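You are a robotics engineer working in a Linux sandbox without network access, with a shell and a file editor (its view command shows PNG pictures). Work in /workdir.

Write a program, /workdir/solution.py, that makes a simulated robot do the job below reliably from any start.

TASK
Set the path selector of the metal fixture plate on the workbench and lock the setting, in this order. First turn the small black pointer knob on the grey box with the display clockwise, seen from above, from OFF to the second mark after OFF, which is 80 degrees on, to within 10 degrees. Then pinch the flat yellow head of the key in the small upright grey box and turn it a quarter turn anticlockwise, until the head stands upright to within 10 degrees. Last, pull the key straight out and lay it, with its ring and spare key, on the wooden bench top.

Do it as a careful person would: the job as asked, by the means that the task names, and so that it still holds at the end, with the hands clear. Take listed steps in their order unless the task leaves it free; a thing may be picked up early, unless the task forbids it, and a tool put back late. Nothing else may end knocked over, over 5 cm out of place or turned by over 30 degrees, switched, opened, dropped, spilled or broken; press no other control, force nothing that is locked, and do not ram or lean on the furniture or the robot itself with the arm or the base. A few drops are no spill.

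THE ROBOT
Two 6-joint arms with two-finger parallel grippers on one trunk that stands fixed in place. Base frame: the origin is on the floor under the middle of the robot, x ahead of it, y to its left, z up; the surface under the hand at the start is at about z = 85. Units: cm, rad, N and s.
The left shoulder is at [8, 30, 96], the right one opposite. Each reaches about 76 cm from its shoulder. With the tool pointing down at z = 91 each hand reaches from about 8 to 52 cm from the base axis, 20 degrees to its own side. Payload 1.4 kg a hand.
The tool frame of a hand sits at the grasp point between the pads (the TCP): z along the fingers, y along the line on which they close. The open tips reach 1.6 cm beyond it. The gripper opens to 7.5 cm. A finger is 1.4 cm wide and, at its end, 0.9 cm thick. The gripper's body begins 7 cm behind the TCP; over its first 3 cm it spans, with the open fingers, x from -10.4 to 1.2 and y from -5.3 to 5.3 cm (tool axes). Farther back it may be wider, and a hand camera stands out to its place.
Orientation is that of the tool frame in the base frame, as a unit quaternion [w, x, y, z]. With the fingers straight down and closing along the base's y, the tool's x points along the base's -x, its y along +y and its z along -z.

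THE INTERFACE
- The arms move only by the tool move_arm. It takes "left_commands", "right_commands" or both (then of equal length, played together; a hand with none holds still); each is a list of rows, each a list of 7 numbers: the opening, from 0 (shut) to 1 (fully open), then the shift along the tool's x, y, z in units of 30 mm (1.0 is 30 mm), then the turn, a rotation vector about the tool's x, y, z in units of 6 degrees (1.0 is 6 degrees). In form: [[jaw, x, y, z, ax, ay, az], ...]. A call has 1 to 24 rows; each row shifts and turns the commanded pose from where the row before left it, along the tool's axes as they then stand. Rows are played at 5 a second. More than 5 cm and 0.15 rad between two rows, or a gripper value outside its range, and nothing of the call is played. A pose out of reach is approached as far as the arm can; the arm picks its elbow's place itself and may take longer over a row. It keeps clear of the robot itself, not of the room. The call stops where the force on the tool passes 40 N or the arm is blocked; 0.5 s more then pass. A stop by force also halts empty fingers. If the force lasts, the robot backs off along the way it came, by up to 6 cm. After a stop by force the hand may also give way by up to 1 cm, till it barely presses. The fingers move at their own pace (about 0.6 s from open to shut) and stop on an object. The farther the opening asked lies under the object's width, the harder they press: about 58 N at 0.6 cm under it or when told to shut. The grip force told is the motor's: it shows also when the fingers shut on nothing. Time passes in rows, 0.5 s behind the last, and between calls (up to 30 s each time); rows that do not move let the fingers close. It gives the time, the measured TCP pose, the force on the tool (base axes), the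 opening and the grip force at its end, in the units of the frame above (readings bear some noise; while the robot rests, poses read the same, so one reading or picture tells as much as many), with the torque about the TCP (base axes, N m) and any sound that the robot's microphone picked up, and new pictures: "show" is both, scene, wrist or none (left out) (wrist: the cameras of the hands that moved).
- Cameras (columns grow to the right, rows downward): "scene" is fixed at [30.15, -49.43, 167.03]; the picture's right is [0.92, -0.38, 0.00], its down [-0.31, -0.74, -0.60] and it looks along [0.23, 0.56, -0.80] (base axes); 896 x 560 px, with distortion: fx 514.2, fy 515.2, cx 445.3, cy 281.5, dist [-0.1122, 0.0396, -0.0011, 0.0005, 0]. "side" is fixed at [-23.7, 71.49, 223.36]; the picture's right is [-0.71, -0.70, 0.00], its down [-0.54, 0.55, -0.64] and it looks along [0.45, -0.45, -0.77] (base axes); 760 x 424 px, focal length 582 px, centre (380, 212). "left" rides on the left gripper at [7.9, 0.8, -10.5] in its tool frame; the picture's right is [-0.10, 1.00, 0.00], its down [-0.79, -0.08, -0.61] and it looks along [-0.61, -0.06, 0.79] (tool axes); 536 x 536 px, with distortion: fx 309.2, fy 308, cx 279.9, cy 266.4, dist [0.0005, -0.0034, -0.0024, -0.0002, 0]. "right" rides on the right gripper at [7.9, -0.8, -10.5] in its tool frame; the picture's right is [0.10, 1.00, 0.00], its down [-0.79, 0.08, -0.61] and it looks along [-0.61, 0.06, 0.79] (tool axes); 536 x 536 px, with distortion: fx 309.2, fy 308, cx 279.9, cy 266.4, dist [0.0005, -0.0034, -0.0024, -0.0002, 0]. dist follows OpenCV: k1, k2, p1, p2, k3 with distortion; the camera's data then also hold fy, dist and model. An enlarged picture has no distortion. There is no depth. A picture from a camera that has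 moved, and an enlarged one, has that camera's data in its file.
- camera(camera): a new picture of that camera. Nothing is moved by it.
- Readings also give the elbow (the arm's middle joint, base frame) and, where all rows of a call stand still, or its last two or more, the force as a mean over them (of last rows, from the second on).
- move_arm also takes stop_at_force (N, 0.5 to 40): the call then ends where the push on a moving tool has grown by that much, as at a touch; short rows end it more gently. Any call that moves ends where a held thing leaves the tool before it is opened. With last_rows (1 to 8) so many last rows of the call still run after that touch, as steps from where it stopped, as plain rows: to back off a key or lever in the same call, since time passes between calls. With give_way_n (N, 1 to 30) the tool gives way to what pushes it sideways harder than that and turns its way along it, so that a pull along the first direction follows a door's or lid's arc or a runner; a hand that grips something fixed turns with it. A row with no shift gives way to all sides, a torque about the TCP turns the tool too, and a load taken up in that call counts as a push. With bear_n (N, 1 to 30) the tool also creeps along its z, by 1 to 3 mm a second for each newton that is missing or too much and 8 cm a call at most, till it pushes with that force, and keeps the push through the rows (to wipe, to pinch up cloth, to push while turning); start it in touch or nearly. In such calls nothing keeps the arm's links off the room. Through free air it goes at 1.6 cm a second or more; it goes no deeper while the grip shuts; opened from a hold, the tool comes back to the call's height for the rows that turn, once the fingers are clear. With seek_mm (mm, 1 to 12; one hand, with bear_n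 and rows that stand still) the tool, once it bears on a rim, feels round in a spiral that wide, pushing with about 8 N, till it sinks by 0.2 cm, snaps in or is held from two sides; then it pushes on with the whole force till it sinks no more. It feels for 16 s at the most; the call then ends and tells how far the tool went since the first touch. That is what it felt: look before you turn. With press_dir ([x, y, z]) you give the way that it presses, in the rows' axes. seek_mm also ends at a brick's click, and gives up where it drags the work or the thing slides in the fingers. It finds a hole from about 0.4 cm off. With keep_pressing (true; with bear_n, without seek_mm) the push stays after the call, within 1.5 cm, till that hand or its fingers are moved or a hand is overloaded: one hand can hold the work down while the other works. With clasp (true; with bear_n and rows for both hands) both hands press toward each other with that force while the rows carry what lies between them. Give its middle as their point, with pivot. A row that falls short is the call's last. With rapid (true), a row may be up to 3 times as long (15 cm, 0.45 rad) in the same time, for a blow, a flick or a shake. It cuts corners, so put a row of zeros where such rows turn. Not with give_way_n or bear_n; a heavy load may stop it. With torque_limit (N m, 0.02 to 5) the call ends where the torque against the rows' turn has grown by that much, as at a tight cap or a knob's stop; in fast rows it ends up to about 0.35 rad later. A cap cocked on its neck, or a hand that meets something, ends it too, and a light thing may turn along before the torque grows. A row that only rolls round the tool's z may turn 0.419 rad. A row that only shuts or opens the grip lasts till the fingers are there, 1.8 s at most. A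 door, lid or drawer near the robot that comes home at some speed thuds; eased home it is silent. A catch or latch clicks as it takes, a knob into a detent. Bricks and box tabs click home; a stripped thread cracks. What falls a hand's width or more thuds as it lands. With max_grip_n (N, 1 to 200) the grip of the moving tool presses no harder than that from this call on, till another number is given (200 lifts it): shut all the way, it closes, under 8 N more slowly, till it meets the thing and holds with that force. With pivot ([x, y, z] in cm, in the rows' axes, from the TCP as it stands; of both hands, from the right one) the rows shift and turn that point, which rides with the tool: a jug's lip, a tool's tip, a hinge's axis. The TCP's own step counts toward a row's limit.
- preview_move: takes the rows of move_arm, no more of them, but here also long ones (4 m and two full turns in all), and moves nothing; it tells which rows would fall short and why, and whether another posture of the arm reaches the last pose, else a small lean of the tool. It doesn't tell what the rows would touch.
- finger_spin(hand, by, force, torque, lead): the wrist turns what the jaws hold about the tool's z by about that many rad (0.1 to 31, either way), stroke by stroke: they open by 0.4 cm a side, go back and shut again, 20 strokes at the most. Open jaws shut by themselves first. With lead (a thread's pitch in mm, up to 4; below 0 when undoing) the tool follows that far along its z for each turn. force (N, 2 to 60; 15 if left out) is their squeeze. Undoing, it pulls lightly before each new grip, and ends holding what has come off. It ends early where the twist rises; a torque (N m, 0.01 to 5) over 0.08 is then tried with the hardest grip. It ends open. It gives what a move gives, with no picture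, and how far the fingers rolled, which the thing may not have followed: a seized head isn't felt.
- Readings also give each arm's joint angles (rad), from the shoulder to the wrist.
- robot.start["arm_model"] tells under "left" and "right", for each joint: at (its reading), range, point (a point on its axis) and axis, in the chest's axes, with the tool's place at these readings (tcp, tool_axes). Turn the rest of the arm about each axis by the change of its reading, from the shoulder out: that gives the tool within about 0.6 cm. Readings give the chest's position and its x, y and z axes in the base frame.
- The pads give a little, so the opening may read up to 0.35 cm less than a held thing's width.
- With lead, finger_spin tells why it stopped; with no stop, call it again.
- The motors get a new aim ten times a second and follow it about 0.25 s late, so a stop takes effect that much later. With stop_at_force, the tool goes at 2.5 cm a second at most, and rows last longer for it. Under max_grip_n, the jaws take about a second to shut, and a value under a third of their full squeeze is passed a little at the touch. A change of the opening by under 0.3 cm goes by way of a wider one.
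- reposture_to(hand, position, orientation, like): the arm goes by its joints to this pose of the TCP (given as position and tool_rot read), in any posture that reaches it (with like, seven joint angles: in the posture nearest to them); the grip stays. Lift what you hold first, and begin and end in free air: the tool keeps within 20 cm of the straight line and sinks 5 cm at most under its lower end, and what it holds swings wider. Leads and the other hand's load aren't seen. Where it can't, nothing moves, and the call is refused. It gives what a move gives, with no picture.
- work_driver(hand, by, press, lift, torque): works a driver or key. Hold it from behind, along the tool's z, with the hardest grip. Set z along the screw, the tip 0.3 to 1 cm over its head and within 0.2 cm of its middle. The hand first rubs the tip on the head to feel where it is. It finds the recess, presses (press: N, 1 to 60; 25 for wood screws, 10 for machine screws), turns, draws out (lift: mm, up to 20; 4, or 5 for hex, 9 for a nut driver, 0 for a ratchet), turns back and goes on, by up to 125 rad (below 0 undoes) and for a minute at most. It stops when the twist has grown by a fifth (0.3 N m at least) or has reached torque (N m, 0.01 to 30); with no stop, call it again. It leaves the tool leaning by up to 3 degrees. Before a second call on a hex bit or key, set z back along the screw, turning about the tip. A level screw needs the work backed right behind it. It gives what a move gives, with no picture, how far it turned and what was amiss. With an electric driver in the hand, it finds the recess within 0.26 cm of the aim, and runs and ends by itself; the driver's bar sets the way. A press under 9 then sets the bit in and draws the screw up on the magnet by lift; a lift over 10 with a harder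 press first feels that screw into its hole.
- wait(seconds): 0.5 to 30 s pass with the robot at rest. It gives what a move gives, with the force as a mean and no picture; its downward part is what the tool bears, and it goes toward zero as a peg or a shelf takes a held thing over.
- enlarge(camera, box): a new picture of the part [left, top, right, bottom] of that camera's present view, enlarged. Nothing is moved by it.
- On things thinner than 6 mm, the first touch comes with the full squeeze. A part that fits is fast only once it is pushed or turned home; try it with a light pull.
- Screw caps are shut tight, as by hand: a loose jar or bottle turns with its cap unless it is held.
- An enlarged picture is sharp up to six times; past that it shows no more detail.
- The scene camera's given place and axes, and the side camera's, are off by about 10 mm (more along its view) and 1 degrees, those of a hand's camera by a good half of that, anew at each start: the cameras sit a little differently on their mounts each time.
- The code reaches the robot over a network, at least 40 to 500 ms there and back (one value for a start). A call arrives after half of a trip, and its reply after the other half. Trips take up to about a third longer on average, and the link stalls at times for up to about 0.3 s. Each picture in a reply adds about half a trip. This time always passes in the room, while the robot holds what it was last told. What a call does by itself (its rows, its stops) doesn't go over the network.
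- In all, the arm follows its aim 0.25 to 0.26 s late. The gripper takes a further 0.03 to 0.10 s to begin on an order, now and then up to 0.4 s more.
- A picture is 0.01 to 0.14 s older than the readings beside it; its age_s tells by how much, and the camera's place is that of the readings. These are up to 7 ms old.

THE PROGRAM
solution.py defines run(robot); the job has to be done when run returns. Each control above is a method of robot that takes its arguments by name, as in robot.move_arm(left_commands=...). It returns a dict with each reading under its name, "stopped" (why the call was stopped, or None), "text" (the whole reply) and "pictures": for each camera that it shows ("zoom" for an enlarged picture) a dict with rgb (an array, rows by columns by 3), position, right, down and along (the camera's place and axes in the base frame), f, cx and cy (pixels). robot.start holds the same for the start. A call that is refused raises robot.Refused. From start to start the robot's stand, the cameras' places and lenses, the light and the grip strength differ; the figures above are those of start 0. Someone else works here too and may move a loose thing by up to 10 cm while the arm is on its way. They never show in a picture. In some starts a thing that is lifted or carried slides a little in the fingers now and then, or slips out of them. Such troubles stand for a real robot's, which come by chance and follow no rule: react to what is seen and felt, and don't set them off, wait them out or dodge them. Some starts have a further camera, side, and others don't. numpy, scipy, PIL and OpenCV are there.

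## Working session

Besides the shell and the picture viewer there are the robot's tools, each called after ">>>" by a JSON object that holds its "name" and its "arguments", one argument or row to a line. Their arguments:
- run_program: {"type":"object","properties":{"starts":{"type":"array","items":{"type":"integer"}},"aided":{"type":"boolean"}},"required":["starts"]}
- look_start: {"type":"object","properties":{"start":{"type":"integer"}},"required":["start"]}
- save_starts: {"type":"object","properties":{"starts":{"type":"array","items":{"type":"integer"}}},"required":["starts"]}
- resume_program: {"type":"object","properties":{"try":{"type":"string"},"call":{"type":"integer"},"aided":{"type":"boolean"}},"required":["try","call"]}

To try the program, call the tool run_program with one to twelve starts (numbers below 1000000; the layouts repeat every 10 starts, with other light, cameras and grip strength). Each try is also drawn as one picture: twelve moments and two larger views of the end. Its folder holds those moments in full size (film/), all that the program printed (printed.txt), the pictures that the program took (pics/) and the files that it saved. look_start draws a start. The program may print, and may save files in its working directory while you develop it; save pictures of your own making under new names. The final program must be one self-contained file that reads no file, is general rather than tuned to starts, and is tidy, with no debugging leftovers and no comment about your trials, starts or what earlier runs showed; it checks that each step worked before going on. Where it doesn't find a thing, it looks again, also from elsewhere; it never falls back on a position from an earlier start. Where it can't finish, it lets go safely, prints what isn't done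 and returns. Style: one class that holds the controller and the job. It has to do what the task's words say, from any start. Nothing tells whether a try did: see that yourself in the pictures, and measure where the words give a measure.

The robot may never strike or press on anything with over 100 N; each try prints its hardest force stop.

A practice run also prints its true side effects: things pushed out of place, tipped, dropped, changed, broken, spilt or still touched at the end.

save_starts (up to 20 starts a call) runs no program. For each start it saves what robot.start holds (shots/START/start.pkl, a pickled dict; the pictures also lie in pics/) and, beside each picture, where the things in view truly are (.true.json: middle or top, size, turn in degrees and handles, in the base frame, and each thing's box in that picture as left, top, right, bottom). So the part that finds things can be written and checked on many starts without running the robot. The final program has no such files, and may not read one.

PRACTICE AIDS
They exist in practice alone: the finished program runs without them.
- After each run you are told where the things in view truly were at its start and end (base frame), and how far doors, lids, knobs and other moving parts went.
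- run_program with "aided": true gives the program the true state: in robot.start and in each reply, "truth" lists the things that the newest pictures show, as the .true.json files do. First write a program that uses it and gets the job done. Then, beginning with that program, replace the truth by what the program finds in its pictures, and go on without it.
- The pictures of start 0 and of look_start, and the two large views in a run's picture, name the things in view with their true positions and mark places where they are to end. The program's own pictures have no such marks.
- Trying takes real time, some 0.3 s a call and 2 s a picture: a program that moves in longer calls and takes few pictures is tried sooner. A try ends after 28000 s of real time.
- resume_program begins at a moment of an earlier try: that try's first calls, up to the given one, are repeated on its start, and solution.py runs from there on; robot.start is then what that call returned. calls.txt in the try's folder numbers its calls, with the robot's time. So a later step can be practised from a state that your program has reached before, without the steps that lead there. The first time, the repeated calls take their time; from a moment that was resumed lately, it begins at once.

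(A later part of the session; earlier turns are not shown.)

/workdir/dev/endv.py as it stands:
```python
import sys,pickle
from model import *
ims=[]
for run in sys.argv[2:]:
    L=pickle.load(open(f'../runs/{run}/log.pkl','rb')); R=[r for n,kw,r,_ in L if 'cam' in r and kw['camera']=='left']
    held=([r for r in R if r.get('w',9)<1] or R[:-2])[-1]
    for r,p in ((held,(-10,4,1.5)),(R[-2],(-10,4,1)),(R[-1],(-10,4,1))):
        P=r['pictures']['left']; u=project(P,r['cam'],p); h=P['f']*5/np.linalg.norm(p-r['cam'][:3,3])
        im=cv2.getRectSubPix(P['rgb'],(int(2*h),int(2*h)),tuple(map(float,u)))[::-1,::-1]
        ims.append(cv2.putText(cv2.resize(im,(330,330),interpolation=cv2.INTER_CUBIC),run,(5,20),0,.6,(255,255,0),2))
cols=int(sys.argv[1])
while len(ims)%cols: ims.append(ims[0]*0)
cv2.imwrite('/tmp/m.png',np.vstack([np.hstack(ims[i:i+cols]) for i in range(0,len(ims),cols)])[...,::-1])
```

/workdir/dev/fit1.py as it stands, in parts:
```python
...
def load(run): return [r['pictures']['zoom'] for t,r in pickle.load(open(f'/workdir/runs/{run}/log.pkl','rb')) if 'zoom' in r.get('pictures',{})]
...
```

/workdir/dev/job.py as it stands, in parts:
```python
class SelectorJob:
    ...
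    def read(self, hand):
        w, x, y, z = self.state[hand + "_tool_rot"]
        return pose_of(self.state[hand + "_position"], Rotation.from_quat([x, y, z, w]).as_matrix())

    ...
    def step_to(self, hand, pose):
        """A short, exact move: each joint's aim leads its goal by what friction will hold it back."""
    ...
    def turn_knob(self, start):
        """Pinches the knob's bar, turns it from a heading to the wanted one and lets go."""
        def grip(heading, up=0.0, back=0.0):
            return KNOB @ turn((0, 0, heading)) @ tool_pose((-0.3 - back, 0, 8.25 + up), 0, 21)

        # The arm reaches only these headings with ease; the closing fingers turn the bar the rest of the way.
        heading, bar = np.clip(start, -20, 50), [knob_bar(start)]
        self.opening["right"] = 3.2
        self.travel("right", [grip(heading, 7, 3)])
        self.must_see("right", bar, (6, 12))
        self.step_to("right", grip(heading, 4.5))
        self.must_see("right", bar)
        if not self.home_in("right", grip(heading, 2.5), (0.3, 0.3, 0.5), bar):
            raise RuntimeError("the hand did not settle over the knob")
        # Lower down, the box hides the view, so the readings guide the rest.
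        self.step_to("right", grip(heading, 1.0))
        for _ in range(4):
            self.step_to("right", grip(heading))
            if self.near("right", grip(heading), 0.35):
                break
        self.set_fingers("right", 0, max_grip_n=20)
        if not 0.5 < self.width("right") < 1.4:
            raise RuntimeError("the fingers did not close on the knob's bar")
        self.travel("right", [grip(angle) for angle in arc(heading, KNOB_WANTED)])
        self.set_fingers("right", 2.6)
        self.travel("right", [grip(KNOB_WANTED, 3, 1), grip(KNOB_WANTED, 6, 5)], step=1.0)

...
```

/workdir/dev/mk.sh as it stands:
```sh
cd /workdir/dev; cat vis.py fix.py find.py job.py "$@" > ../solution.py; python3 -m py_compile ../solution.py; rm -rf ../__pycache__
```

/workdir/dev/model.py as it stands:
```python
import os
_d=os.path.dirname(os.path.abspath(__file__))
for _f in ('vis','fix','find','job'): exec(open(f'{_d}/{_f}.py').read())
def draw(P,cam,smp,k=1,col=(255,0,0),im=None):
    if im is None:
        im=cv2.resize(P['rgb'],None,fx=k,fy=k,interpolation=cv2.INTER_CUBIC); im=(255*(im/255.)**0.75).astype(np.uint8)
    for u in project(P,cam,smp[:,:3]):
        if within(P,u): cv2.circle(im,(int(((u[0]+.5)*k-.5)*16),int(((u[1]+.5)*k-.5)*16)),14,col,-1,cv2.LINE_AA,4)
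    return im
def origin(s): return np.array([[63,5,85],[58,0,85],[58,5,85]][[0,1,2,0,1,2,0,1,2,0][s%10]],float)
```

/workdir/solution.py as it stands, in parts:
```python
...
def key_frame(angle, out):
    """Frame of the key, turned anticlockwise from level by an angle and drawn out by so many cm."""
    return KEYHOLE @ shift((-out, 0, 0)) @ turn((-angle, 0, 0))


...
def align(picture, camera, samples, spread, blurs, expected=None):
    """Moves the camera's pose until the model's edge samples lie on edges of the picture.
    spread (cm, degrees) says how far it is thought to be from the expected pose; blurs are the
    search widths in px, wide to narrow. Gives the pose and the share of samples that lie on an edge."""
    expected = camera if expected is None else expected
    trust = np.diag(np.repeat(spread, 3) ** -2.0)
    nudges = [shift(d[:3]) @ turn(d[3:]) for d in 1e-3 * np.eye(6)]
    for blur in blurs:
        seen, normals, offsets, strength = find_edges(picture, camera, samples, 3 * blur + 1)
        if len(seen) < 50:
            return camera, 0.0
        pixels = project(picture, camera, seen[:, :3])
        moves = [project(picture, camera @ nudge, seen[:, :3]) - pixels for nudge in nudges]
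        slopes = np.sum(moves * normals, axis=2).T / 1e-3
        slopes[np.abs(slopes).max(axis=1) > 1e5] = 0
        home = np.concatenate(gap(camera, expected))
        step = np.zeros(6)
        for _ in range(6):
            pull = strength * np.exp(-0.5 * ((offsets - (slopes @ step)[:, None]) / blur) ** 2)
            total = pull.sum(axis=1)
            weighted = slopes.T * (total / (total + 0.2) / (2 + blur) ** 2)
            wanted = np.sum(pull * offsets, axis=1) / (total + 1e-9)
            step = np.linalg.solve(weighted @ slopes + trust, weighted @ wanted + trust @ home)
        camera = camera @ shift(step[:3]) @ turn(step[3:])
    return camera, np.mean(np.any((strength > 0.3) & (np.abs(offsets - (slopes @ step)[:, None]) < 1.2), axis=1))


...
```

```bash
cd /workdir; sed -n '/KEY 91/,$p' runs/016_start20/trace.txt | cut -c1-200; echo; grep -E "FAULT|FIND|fingers|>>" runs/016_start21/trace.txt | cut -c1-170;  grep -E "FIND" runs/016_start2[236]/trace.txt | cut -c1-170; cd dev; python endv.py 3 016_start20 016_start21 016_start22
```

```text
KEY 91 92.2
 62 l sw0  q0.84 at [-1.03  6.05 10.74] d [ 0.04  0.02 -0.1 ] [-0. -0.  0.] err [ 0.67 -0.02 -0.04] [-0. -1. -0.] F [10 -4 -1] w 0.3  T[79.0, 0.7, -3.6, -0.2] [63.7, 11.0, 94.0]
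 64 l sw0  q0.84 at [-1.27  6.05 10.81] d [ 0.05  0.01 -0.01] [-0. -0.  0.] err [ 0.43 -0.03  0.02] [ 0. -1. -1.] F [12 -4 -1] w 0.3  T[79.0, 0.6, -3.5, -0.3] [63.5, 11.0, 94.1]
 66 l sw0  q0.85 at [-1.36  6.05 10.82] d [-0.01 -0.02 -0.  ] [-0. -0. -0.] err [ 0.34 -0.02  0.03] [ 0. -1. -1.] F [ 9 -2 -4] w 0.3  T[79.0, 0.6, -3.5, -0.3] [63.4, 11.0, 94.1]
   >> 67 ['heard: pop']
FAULT halfout
 69 fingers left 1.5 -> 1.51 0.0 at [-2.51  5.99 10.89]  T[79.0, 0.6, -2.8, -7.6] [54.8, 9.2, 87.0]
 72 fingers left 2.2 -> 2.19 0.0 at [-2.46  6.04 10.88]  T[79.0, 0.6, -2.8, -7.6] [54.8, 9.2, 87.0]
 75 l sw9  q0.84 at [-18.38  18.48  14.28] d [-0.46 -0.5   0.73] [ 1. -1. -1.] err [-0.38 -0.52  0.28] [ 1. -1. -1.] F [ 2  0 -1] w 7.52  T[79.0, 0.6, -2.8, -7.6] [54.8, 9.2, 87.0]
 78 l sw9  q0.87 at [-19.79   8.23  13.89] d [ 0.23  0.22 -0.33] [-0.  1.  0.] err [ 0.21  0.23 -0.11] [0. 1. 0.] F [ 3 -1  2] w 7.52  T[79.0, 0.6, -2.8, -7.6] [54.8, 9.2, 87.0]
FIND None [-8.31  4.63  1.27] (-11, 11) IoU [0. 0.] 0.00  T[79.0, 0.6, -2.8, -7.6] [54.8, 9.2, 87.0]

 14 fingers right 0.0 -> 0.89 22.1 at [  7.38 -13.62   8.06]  T[10.7, 90.0, 88.7, 0.0] [58.7, 6.0, 94.1]
   >> 15 ['heard: click, click']
 17 fingers right 2.6 -> 2.59 0.0 at [  7.06 -13.52   8.36]  T[79.8, 90.0, 88.7, 0.0] [58.7, 6.0, 94.1]
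FIND [0. 0.] None (-11, 3) IoU [0.78 0.72] 0.75  T[79.8, 90.0, 88.7, 0.0] [58.7, 6.0, 94.1]
 43 fingers left 0.0 -> 0.31 54.7 at [-1.03  4.34  9.08]  T[79.8, 89.6, 69.2, 0.5] [58.7, 6.0, 94.1]
   >> 51 ['heard: click']
FAULT endturn
 54 fingers left 1.5 -> 1.49 0.1 at [-1.05  6.1  10.76]  T[79.8, 1.3, -4.6, 0.3] [58.7, 6.0, 94.1]
 57 fingers left 2.2 -> 2.17 0.0 at [-1.08  6.07 10.78]  T[79.8, 1.3, -4.6, 0.3] [58.7, 6.0, 94.1]
FIND [96.  0.] None (-11, 3) IoU [0.72 0.52] 0.61  T[79.8, 1.3, -4.6, 0.3] [58.7, 6.0, 94.1]
 80 fingers left 0.0 -> 0.33 54.9 at [-1.02  6.11 10.77]  T[79.8, 1.1, -6.0, 0.3] [58.8, 6.0, 94.1]
   >> 92 ['heard: pop']
FAULT onplate
 99 fingers left 1.5 -> 1.51 0.0 at [-1.51  0.98  9.49]  T[79.8, 0.7, -4.2, -9.8] [51.4, 4.5, 87.0]
101 fingers left 0.0 -> 0.01 42.4 at [-1.47  0.95  9.64]  T[79.8, 0.7, -4.2, -9.8] [51.4, 4.5, 87.0]
106 fingers left 2.2 -> 2.2 0.1 at [-10.42   8.09   8.25]  T[79.8, 0.7, -4.2, -9.8] [51.4, 4.5, 87.0]
FIND None [-6.49  4.96  1.42] (-11, 3) IoU [0. 0. 0.] 0.00  T[79.8, 0.7, -4.2, -9.8] [51.4, 4.5, 87.0]
126 fingers left 0.0 -> 0.32 29.5 at [-7.19  5.23  1.8 ]  T[79.8, 0.7, 23.9, -19.1] [52.1, 4.5, 87.3]
139 fingers left 1.9 -> 1.91 0.0 at [-11.32   3.11   2.65]  T[79.8, 0.7, 65.8, -2.2] [47.6, 2.0, 87.2]
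FIND None [-10.25   2.15   1.36] (-11, 3) IoU [0. 0.] 0.00  T[79.8, 0.7, 66.9, 1.1] [47.5, 2.0, 87.2]
runs/016_start22/trace.txt:FIND [0. 0.] None (-11, 3) IoU [0.77 0.72] 0.74  T[77.9, 90.0, 88.7, 0.0] [58.7, 11.0, 94.1]
runs/016_start22/trace.txt:FIND None [-3.31  3.15  1.26] (-11, 3) IoU [0. 0.] 0.00  T[77.9, 0.9, -42.5, -37.5] [55.9, 8.2, 85.8]
runs/016_start22/trace.txt:FIND None [-11.69   2.3    1.88] (-11, 7) IoU [0. 0.] 0.00  T[77.9, 0.9, -72.6, -28.2] [48.3, 7.5, 85.9]
runs/016_start23/trace.txt:FIND [0. 0.] None (-11, 3) IoU [0.77 0.72] 0.74  T[78.1, 90.0, 88.7, 0.0] [63.7, 11.0, 94.1]
runs/016_start23/trace.txt:FIND None [-10.5   15.02   1.03] (-11, 3) IoU [0. 0.] 0.00  T[78.1, 0.9, -42.4, -36.4] [53.6, 20.2, 85.8]
runs/016_start26/trace.txt:FIND [0. 0.] None (-11, 3) IoU [0.78 0.72] 0.75  T[79.5, 90.0, 88.7, 0.0] [63.7, 11.0, 94.1]
runs/016_start26/trace.txt:FIND [42.  0.] None (-11, 3) IoU [0.73 0.66] 0.70  T[79.5, 54.3, 50.3, -0.4] [63.7, 11.0, 94.1]
runs/016_start26/trace.txt:FIND None [-10.6   -1.26   1.49] (-11, 3) IoU [0.01 0.  ] 0.00  T[79.5, -0.0, -43.9, -30.6] [53.8, 4.1, 85.8]
```

View /tmp/m.png

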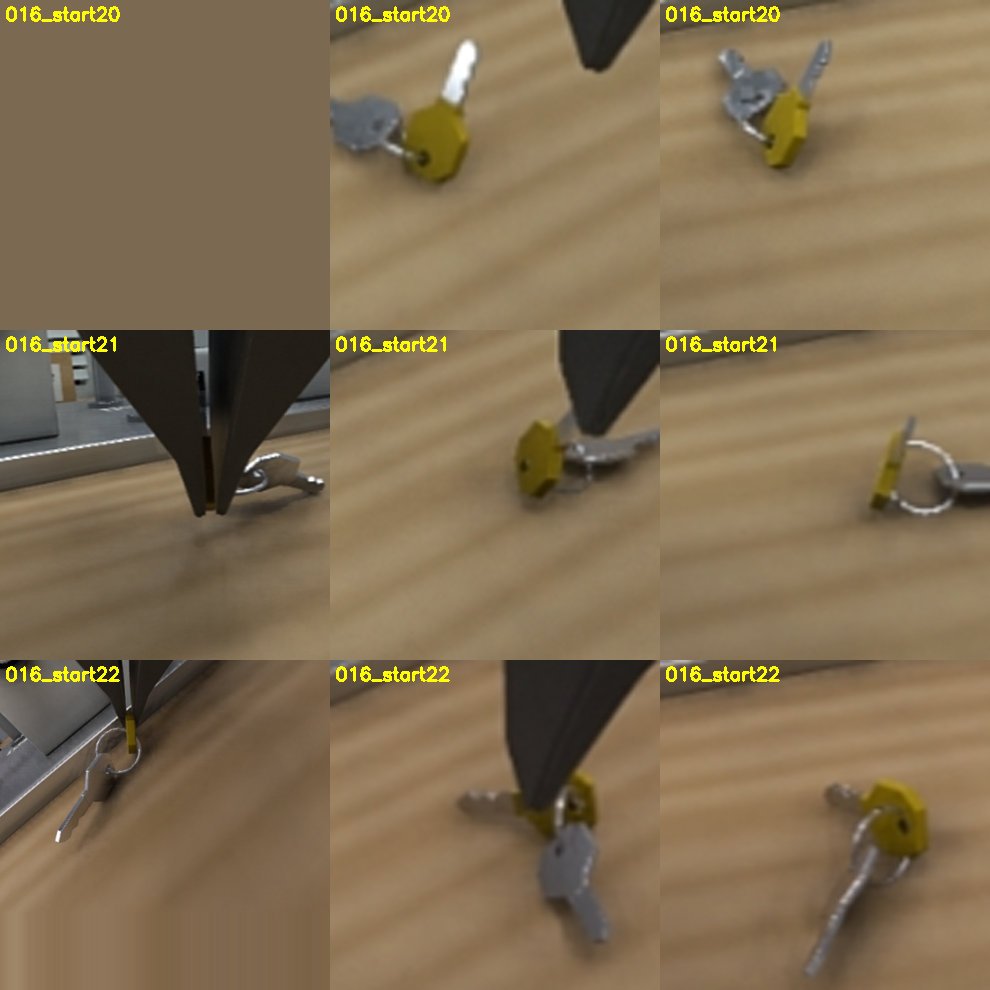

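```bash
cd /workdir/dev; python - <<'E'
import pickle,glob,numpy as np
for f in sorted(glob.glob('../runs/01[156]*/log.pkl')):
    L=pickle.load(open(f,'rb')); k=[i for i,(n,kw,r,a) in enumerate(L) if 'pop' in r.get('text','')]
    if not k: continue
    j=max(i for i,(n,kw,r,a) in enumerate(L[:k[0]]) if 'torque_limit' in kw)
    out=[]
    for i in range(j,k[0]+1):
        n,kw,r,a=L[i]
        if n=='move_arm': out.append('%.1f/%.1f/%d'%(L[i+1][3]['left'][0,3]-r['left_position'][0],r['left_position'][0]-L[j][2]['left_position'][0],r['left_ft_force'][0]))
    print(f.split('/')[2],' '.join(out))
E
```

```text
011_start0 0.1/0.0/-4 -0.6/-0.1/14 -1.1/-0.3/15 -0.9/-1.0/9 -0.0/-3.5/6
011_start4 0.1/0.0/-4 -0.7/-0.1/8 -1.1/-0.3/11 -1.1/-0.8/8 -0.2/-3.4/7
015_start32 0.1/0.0/-4 -0.6/-0.1/9 -1.0/-0.4/9 -0.5/-1.0/2 -0.0/-3.3/6
015_start41 0.1/0.0/-8 -0.8/-0.1/10 -1.1/-0.4/9 -0.6/-1.0/0 -0.2/-3.2/9
015_start42 0.1/0.0/-4 -0.7/-0.1/9 -1.1/-0.3/7 -0.8/-1.1/7 -0.2/-3.2/5
015_start49 0.1/0.0/-5 -0.7/-0.1/13 -1.1/-0.4/8 -0.9/-1.0/3 -0.0/-3.5/4
015_start51 0.1/0.0/-5 -0.6/-0.1/9 -0.9/-0.4/7 -0.7/-1.0/4 -0.2/-3.4/7
015_start59 0.1/0.0/-7 -0.7/-0.1/14 -1.1/-0.4/13 -0.6/-0.9/6 0.0/-3.4/5
016_start20 0.1/0.0/1 -0.7/-0.1/9 -1.1/-0.4/12 -1.5/-0.4/9 -0.5/-1.5/5
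016_start21 0.1/0.0/0 -0.7/-0.1/9 -1.0/-0.4/11 -0.6/-0.9/3 -0.1/-3.5/4
016_start22 0.1/0.0/-7 -0.7/-0.1/11 -1.1/-0.4/10 -0.7/-1.1/5 -0.1/-3.3/4
016_start23 0.1/0.0/-5 -0.7/-0.1/11 -1.1/-0.4/9 -0.4/-1.2/4 -0.1/-3.1/5
016_start26 0.1/0.0/-2 -0.7/-0.1/12 -1.0/-0.5/7 -0.1/-1.4/-3
```

```bash
cd /workdir/dev; python - <<'E'
s=open('job.py').read()
old='''        for _ in range(4):
            self.step_to("left", key_frame(angle, start + 0.7) @ self.hold)'''
assert old in s
s=s.replace(old,old.replace('range(4)','range(6)'))
open('job.py','w').write(s)
E
sh mk.sh; cd ..; python -m pyflakes solution.py 2>&1 | head; awk 'length>120' solution.py; grep -nE "open\(|pickle|truth|import" solution.py; wc -l solution.py; sed -n '/def remove_key/,$p' solution.py; cp solution.py dev/final_a.py
```

```text
python3.13: No module named pyflakes
4:from contextlib import suppress
5:from itertools import product
7:import cv2
8:import numpy as np
9:from numpy.linalg import inv, norm
10:from scipy.optimize import least_squares
11:from scipy.spatial import ConvexHull
12:from scipy.spatial.transform import Rotation
791 solution.py
    def remove_key(self):
        """Looks where the key is and goes on from there, until it is seen lying on the wood."""
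        self.park("left")
        for heading in (-10, 10, -30, -10, 10, None):
            state, head, spot = self.find_key()
            if not state:
                self.done("pull the key out")
                if head[0] < -7 and head[2] < 2.5:
                    self.done("lay the key on the bench", f"{-head[0]:.0f} cm from the plate")
                    break
            if heading is None:
                raise RuntimeError("the key did not get to the bench in five goes")
            try:
                if state:
                    self.pinch_key(*state)
                    self.turn_key()
                    self.pull_key()
                    self.set_down(shift((*spot, 0)) @ KEY_AT_REST @ self.hold)
                else:
                    self.pick_up_key(head, heading, spot)
            except RuntimeError as trouble:
                print("Trouble with the key:", trouble)
                self.let_go("left")
        self.park("left")

    # ---- The whole job ----

    def done(self, step, measure="ok"):
        if step in self.to_do:
            self.to_do.remove(step)
            print(f"{step}: {measure}")

    def run(self):
        try:
            for hand in HANDS:
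                self.calibrate(hand)
            self.find_fixture()
            self.set_selector()
            self.remove_key()
        except (RuntimeError, self.robot.Refused) as trouble:
            for hand in HANDS:
                with suppress(RuntimeError, self.robot.Refused):
                    self.let_go(hand)
            print(f"Gave up: {trouble}. Not done: {'; '.join(self.to_do)}.")


def run(robot):
    SelectorJob(robot).run()
```

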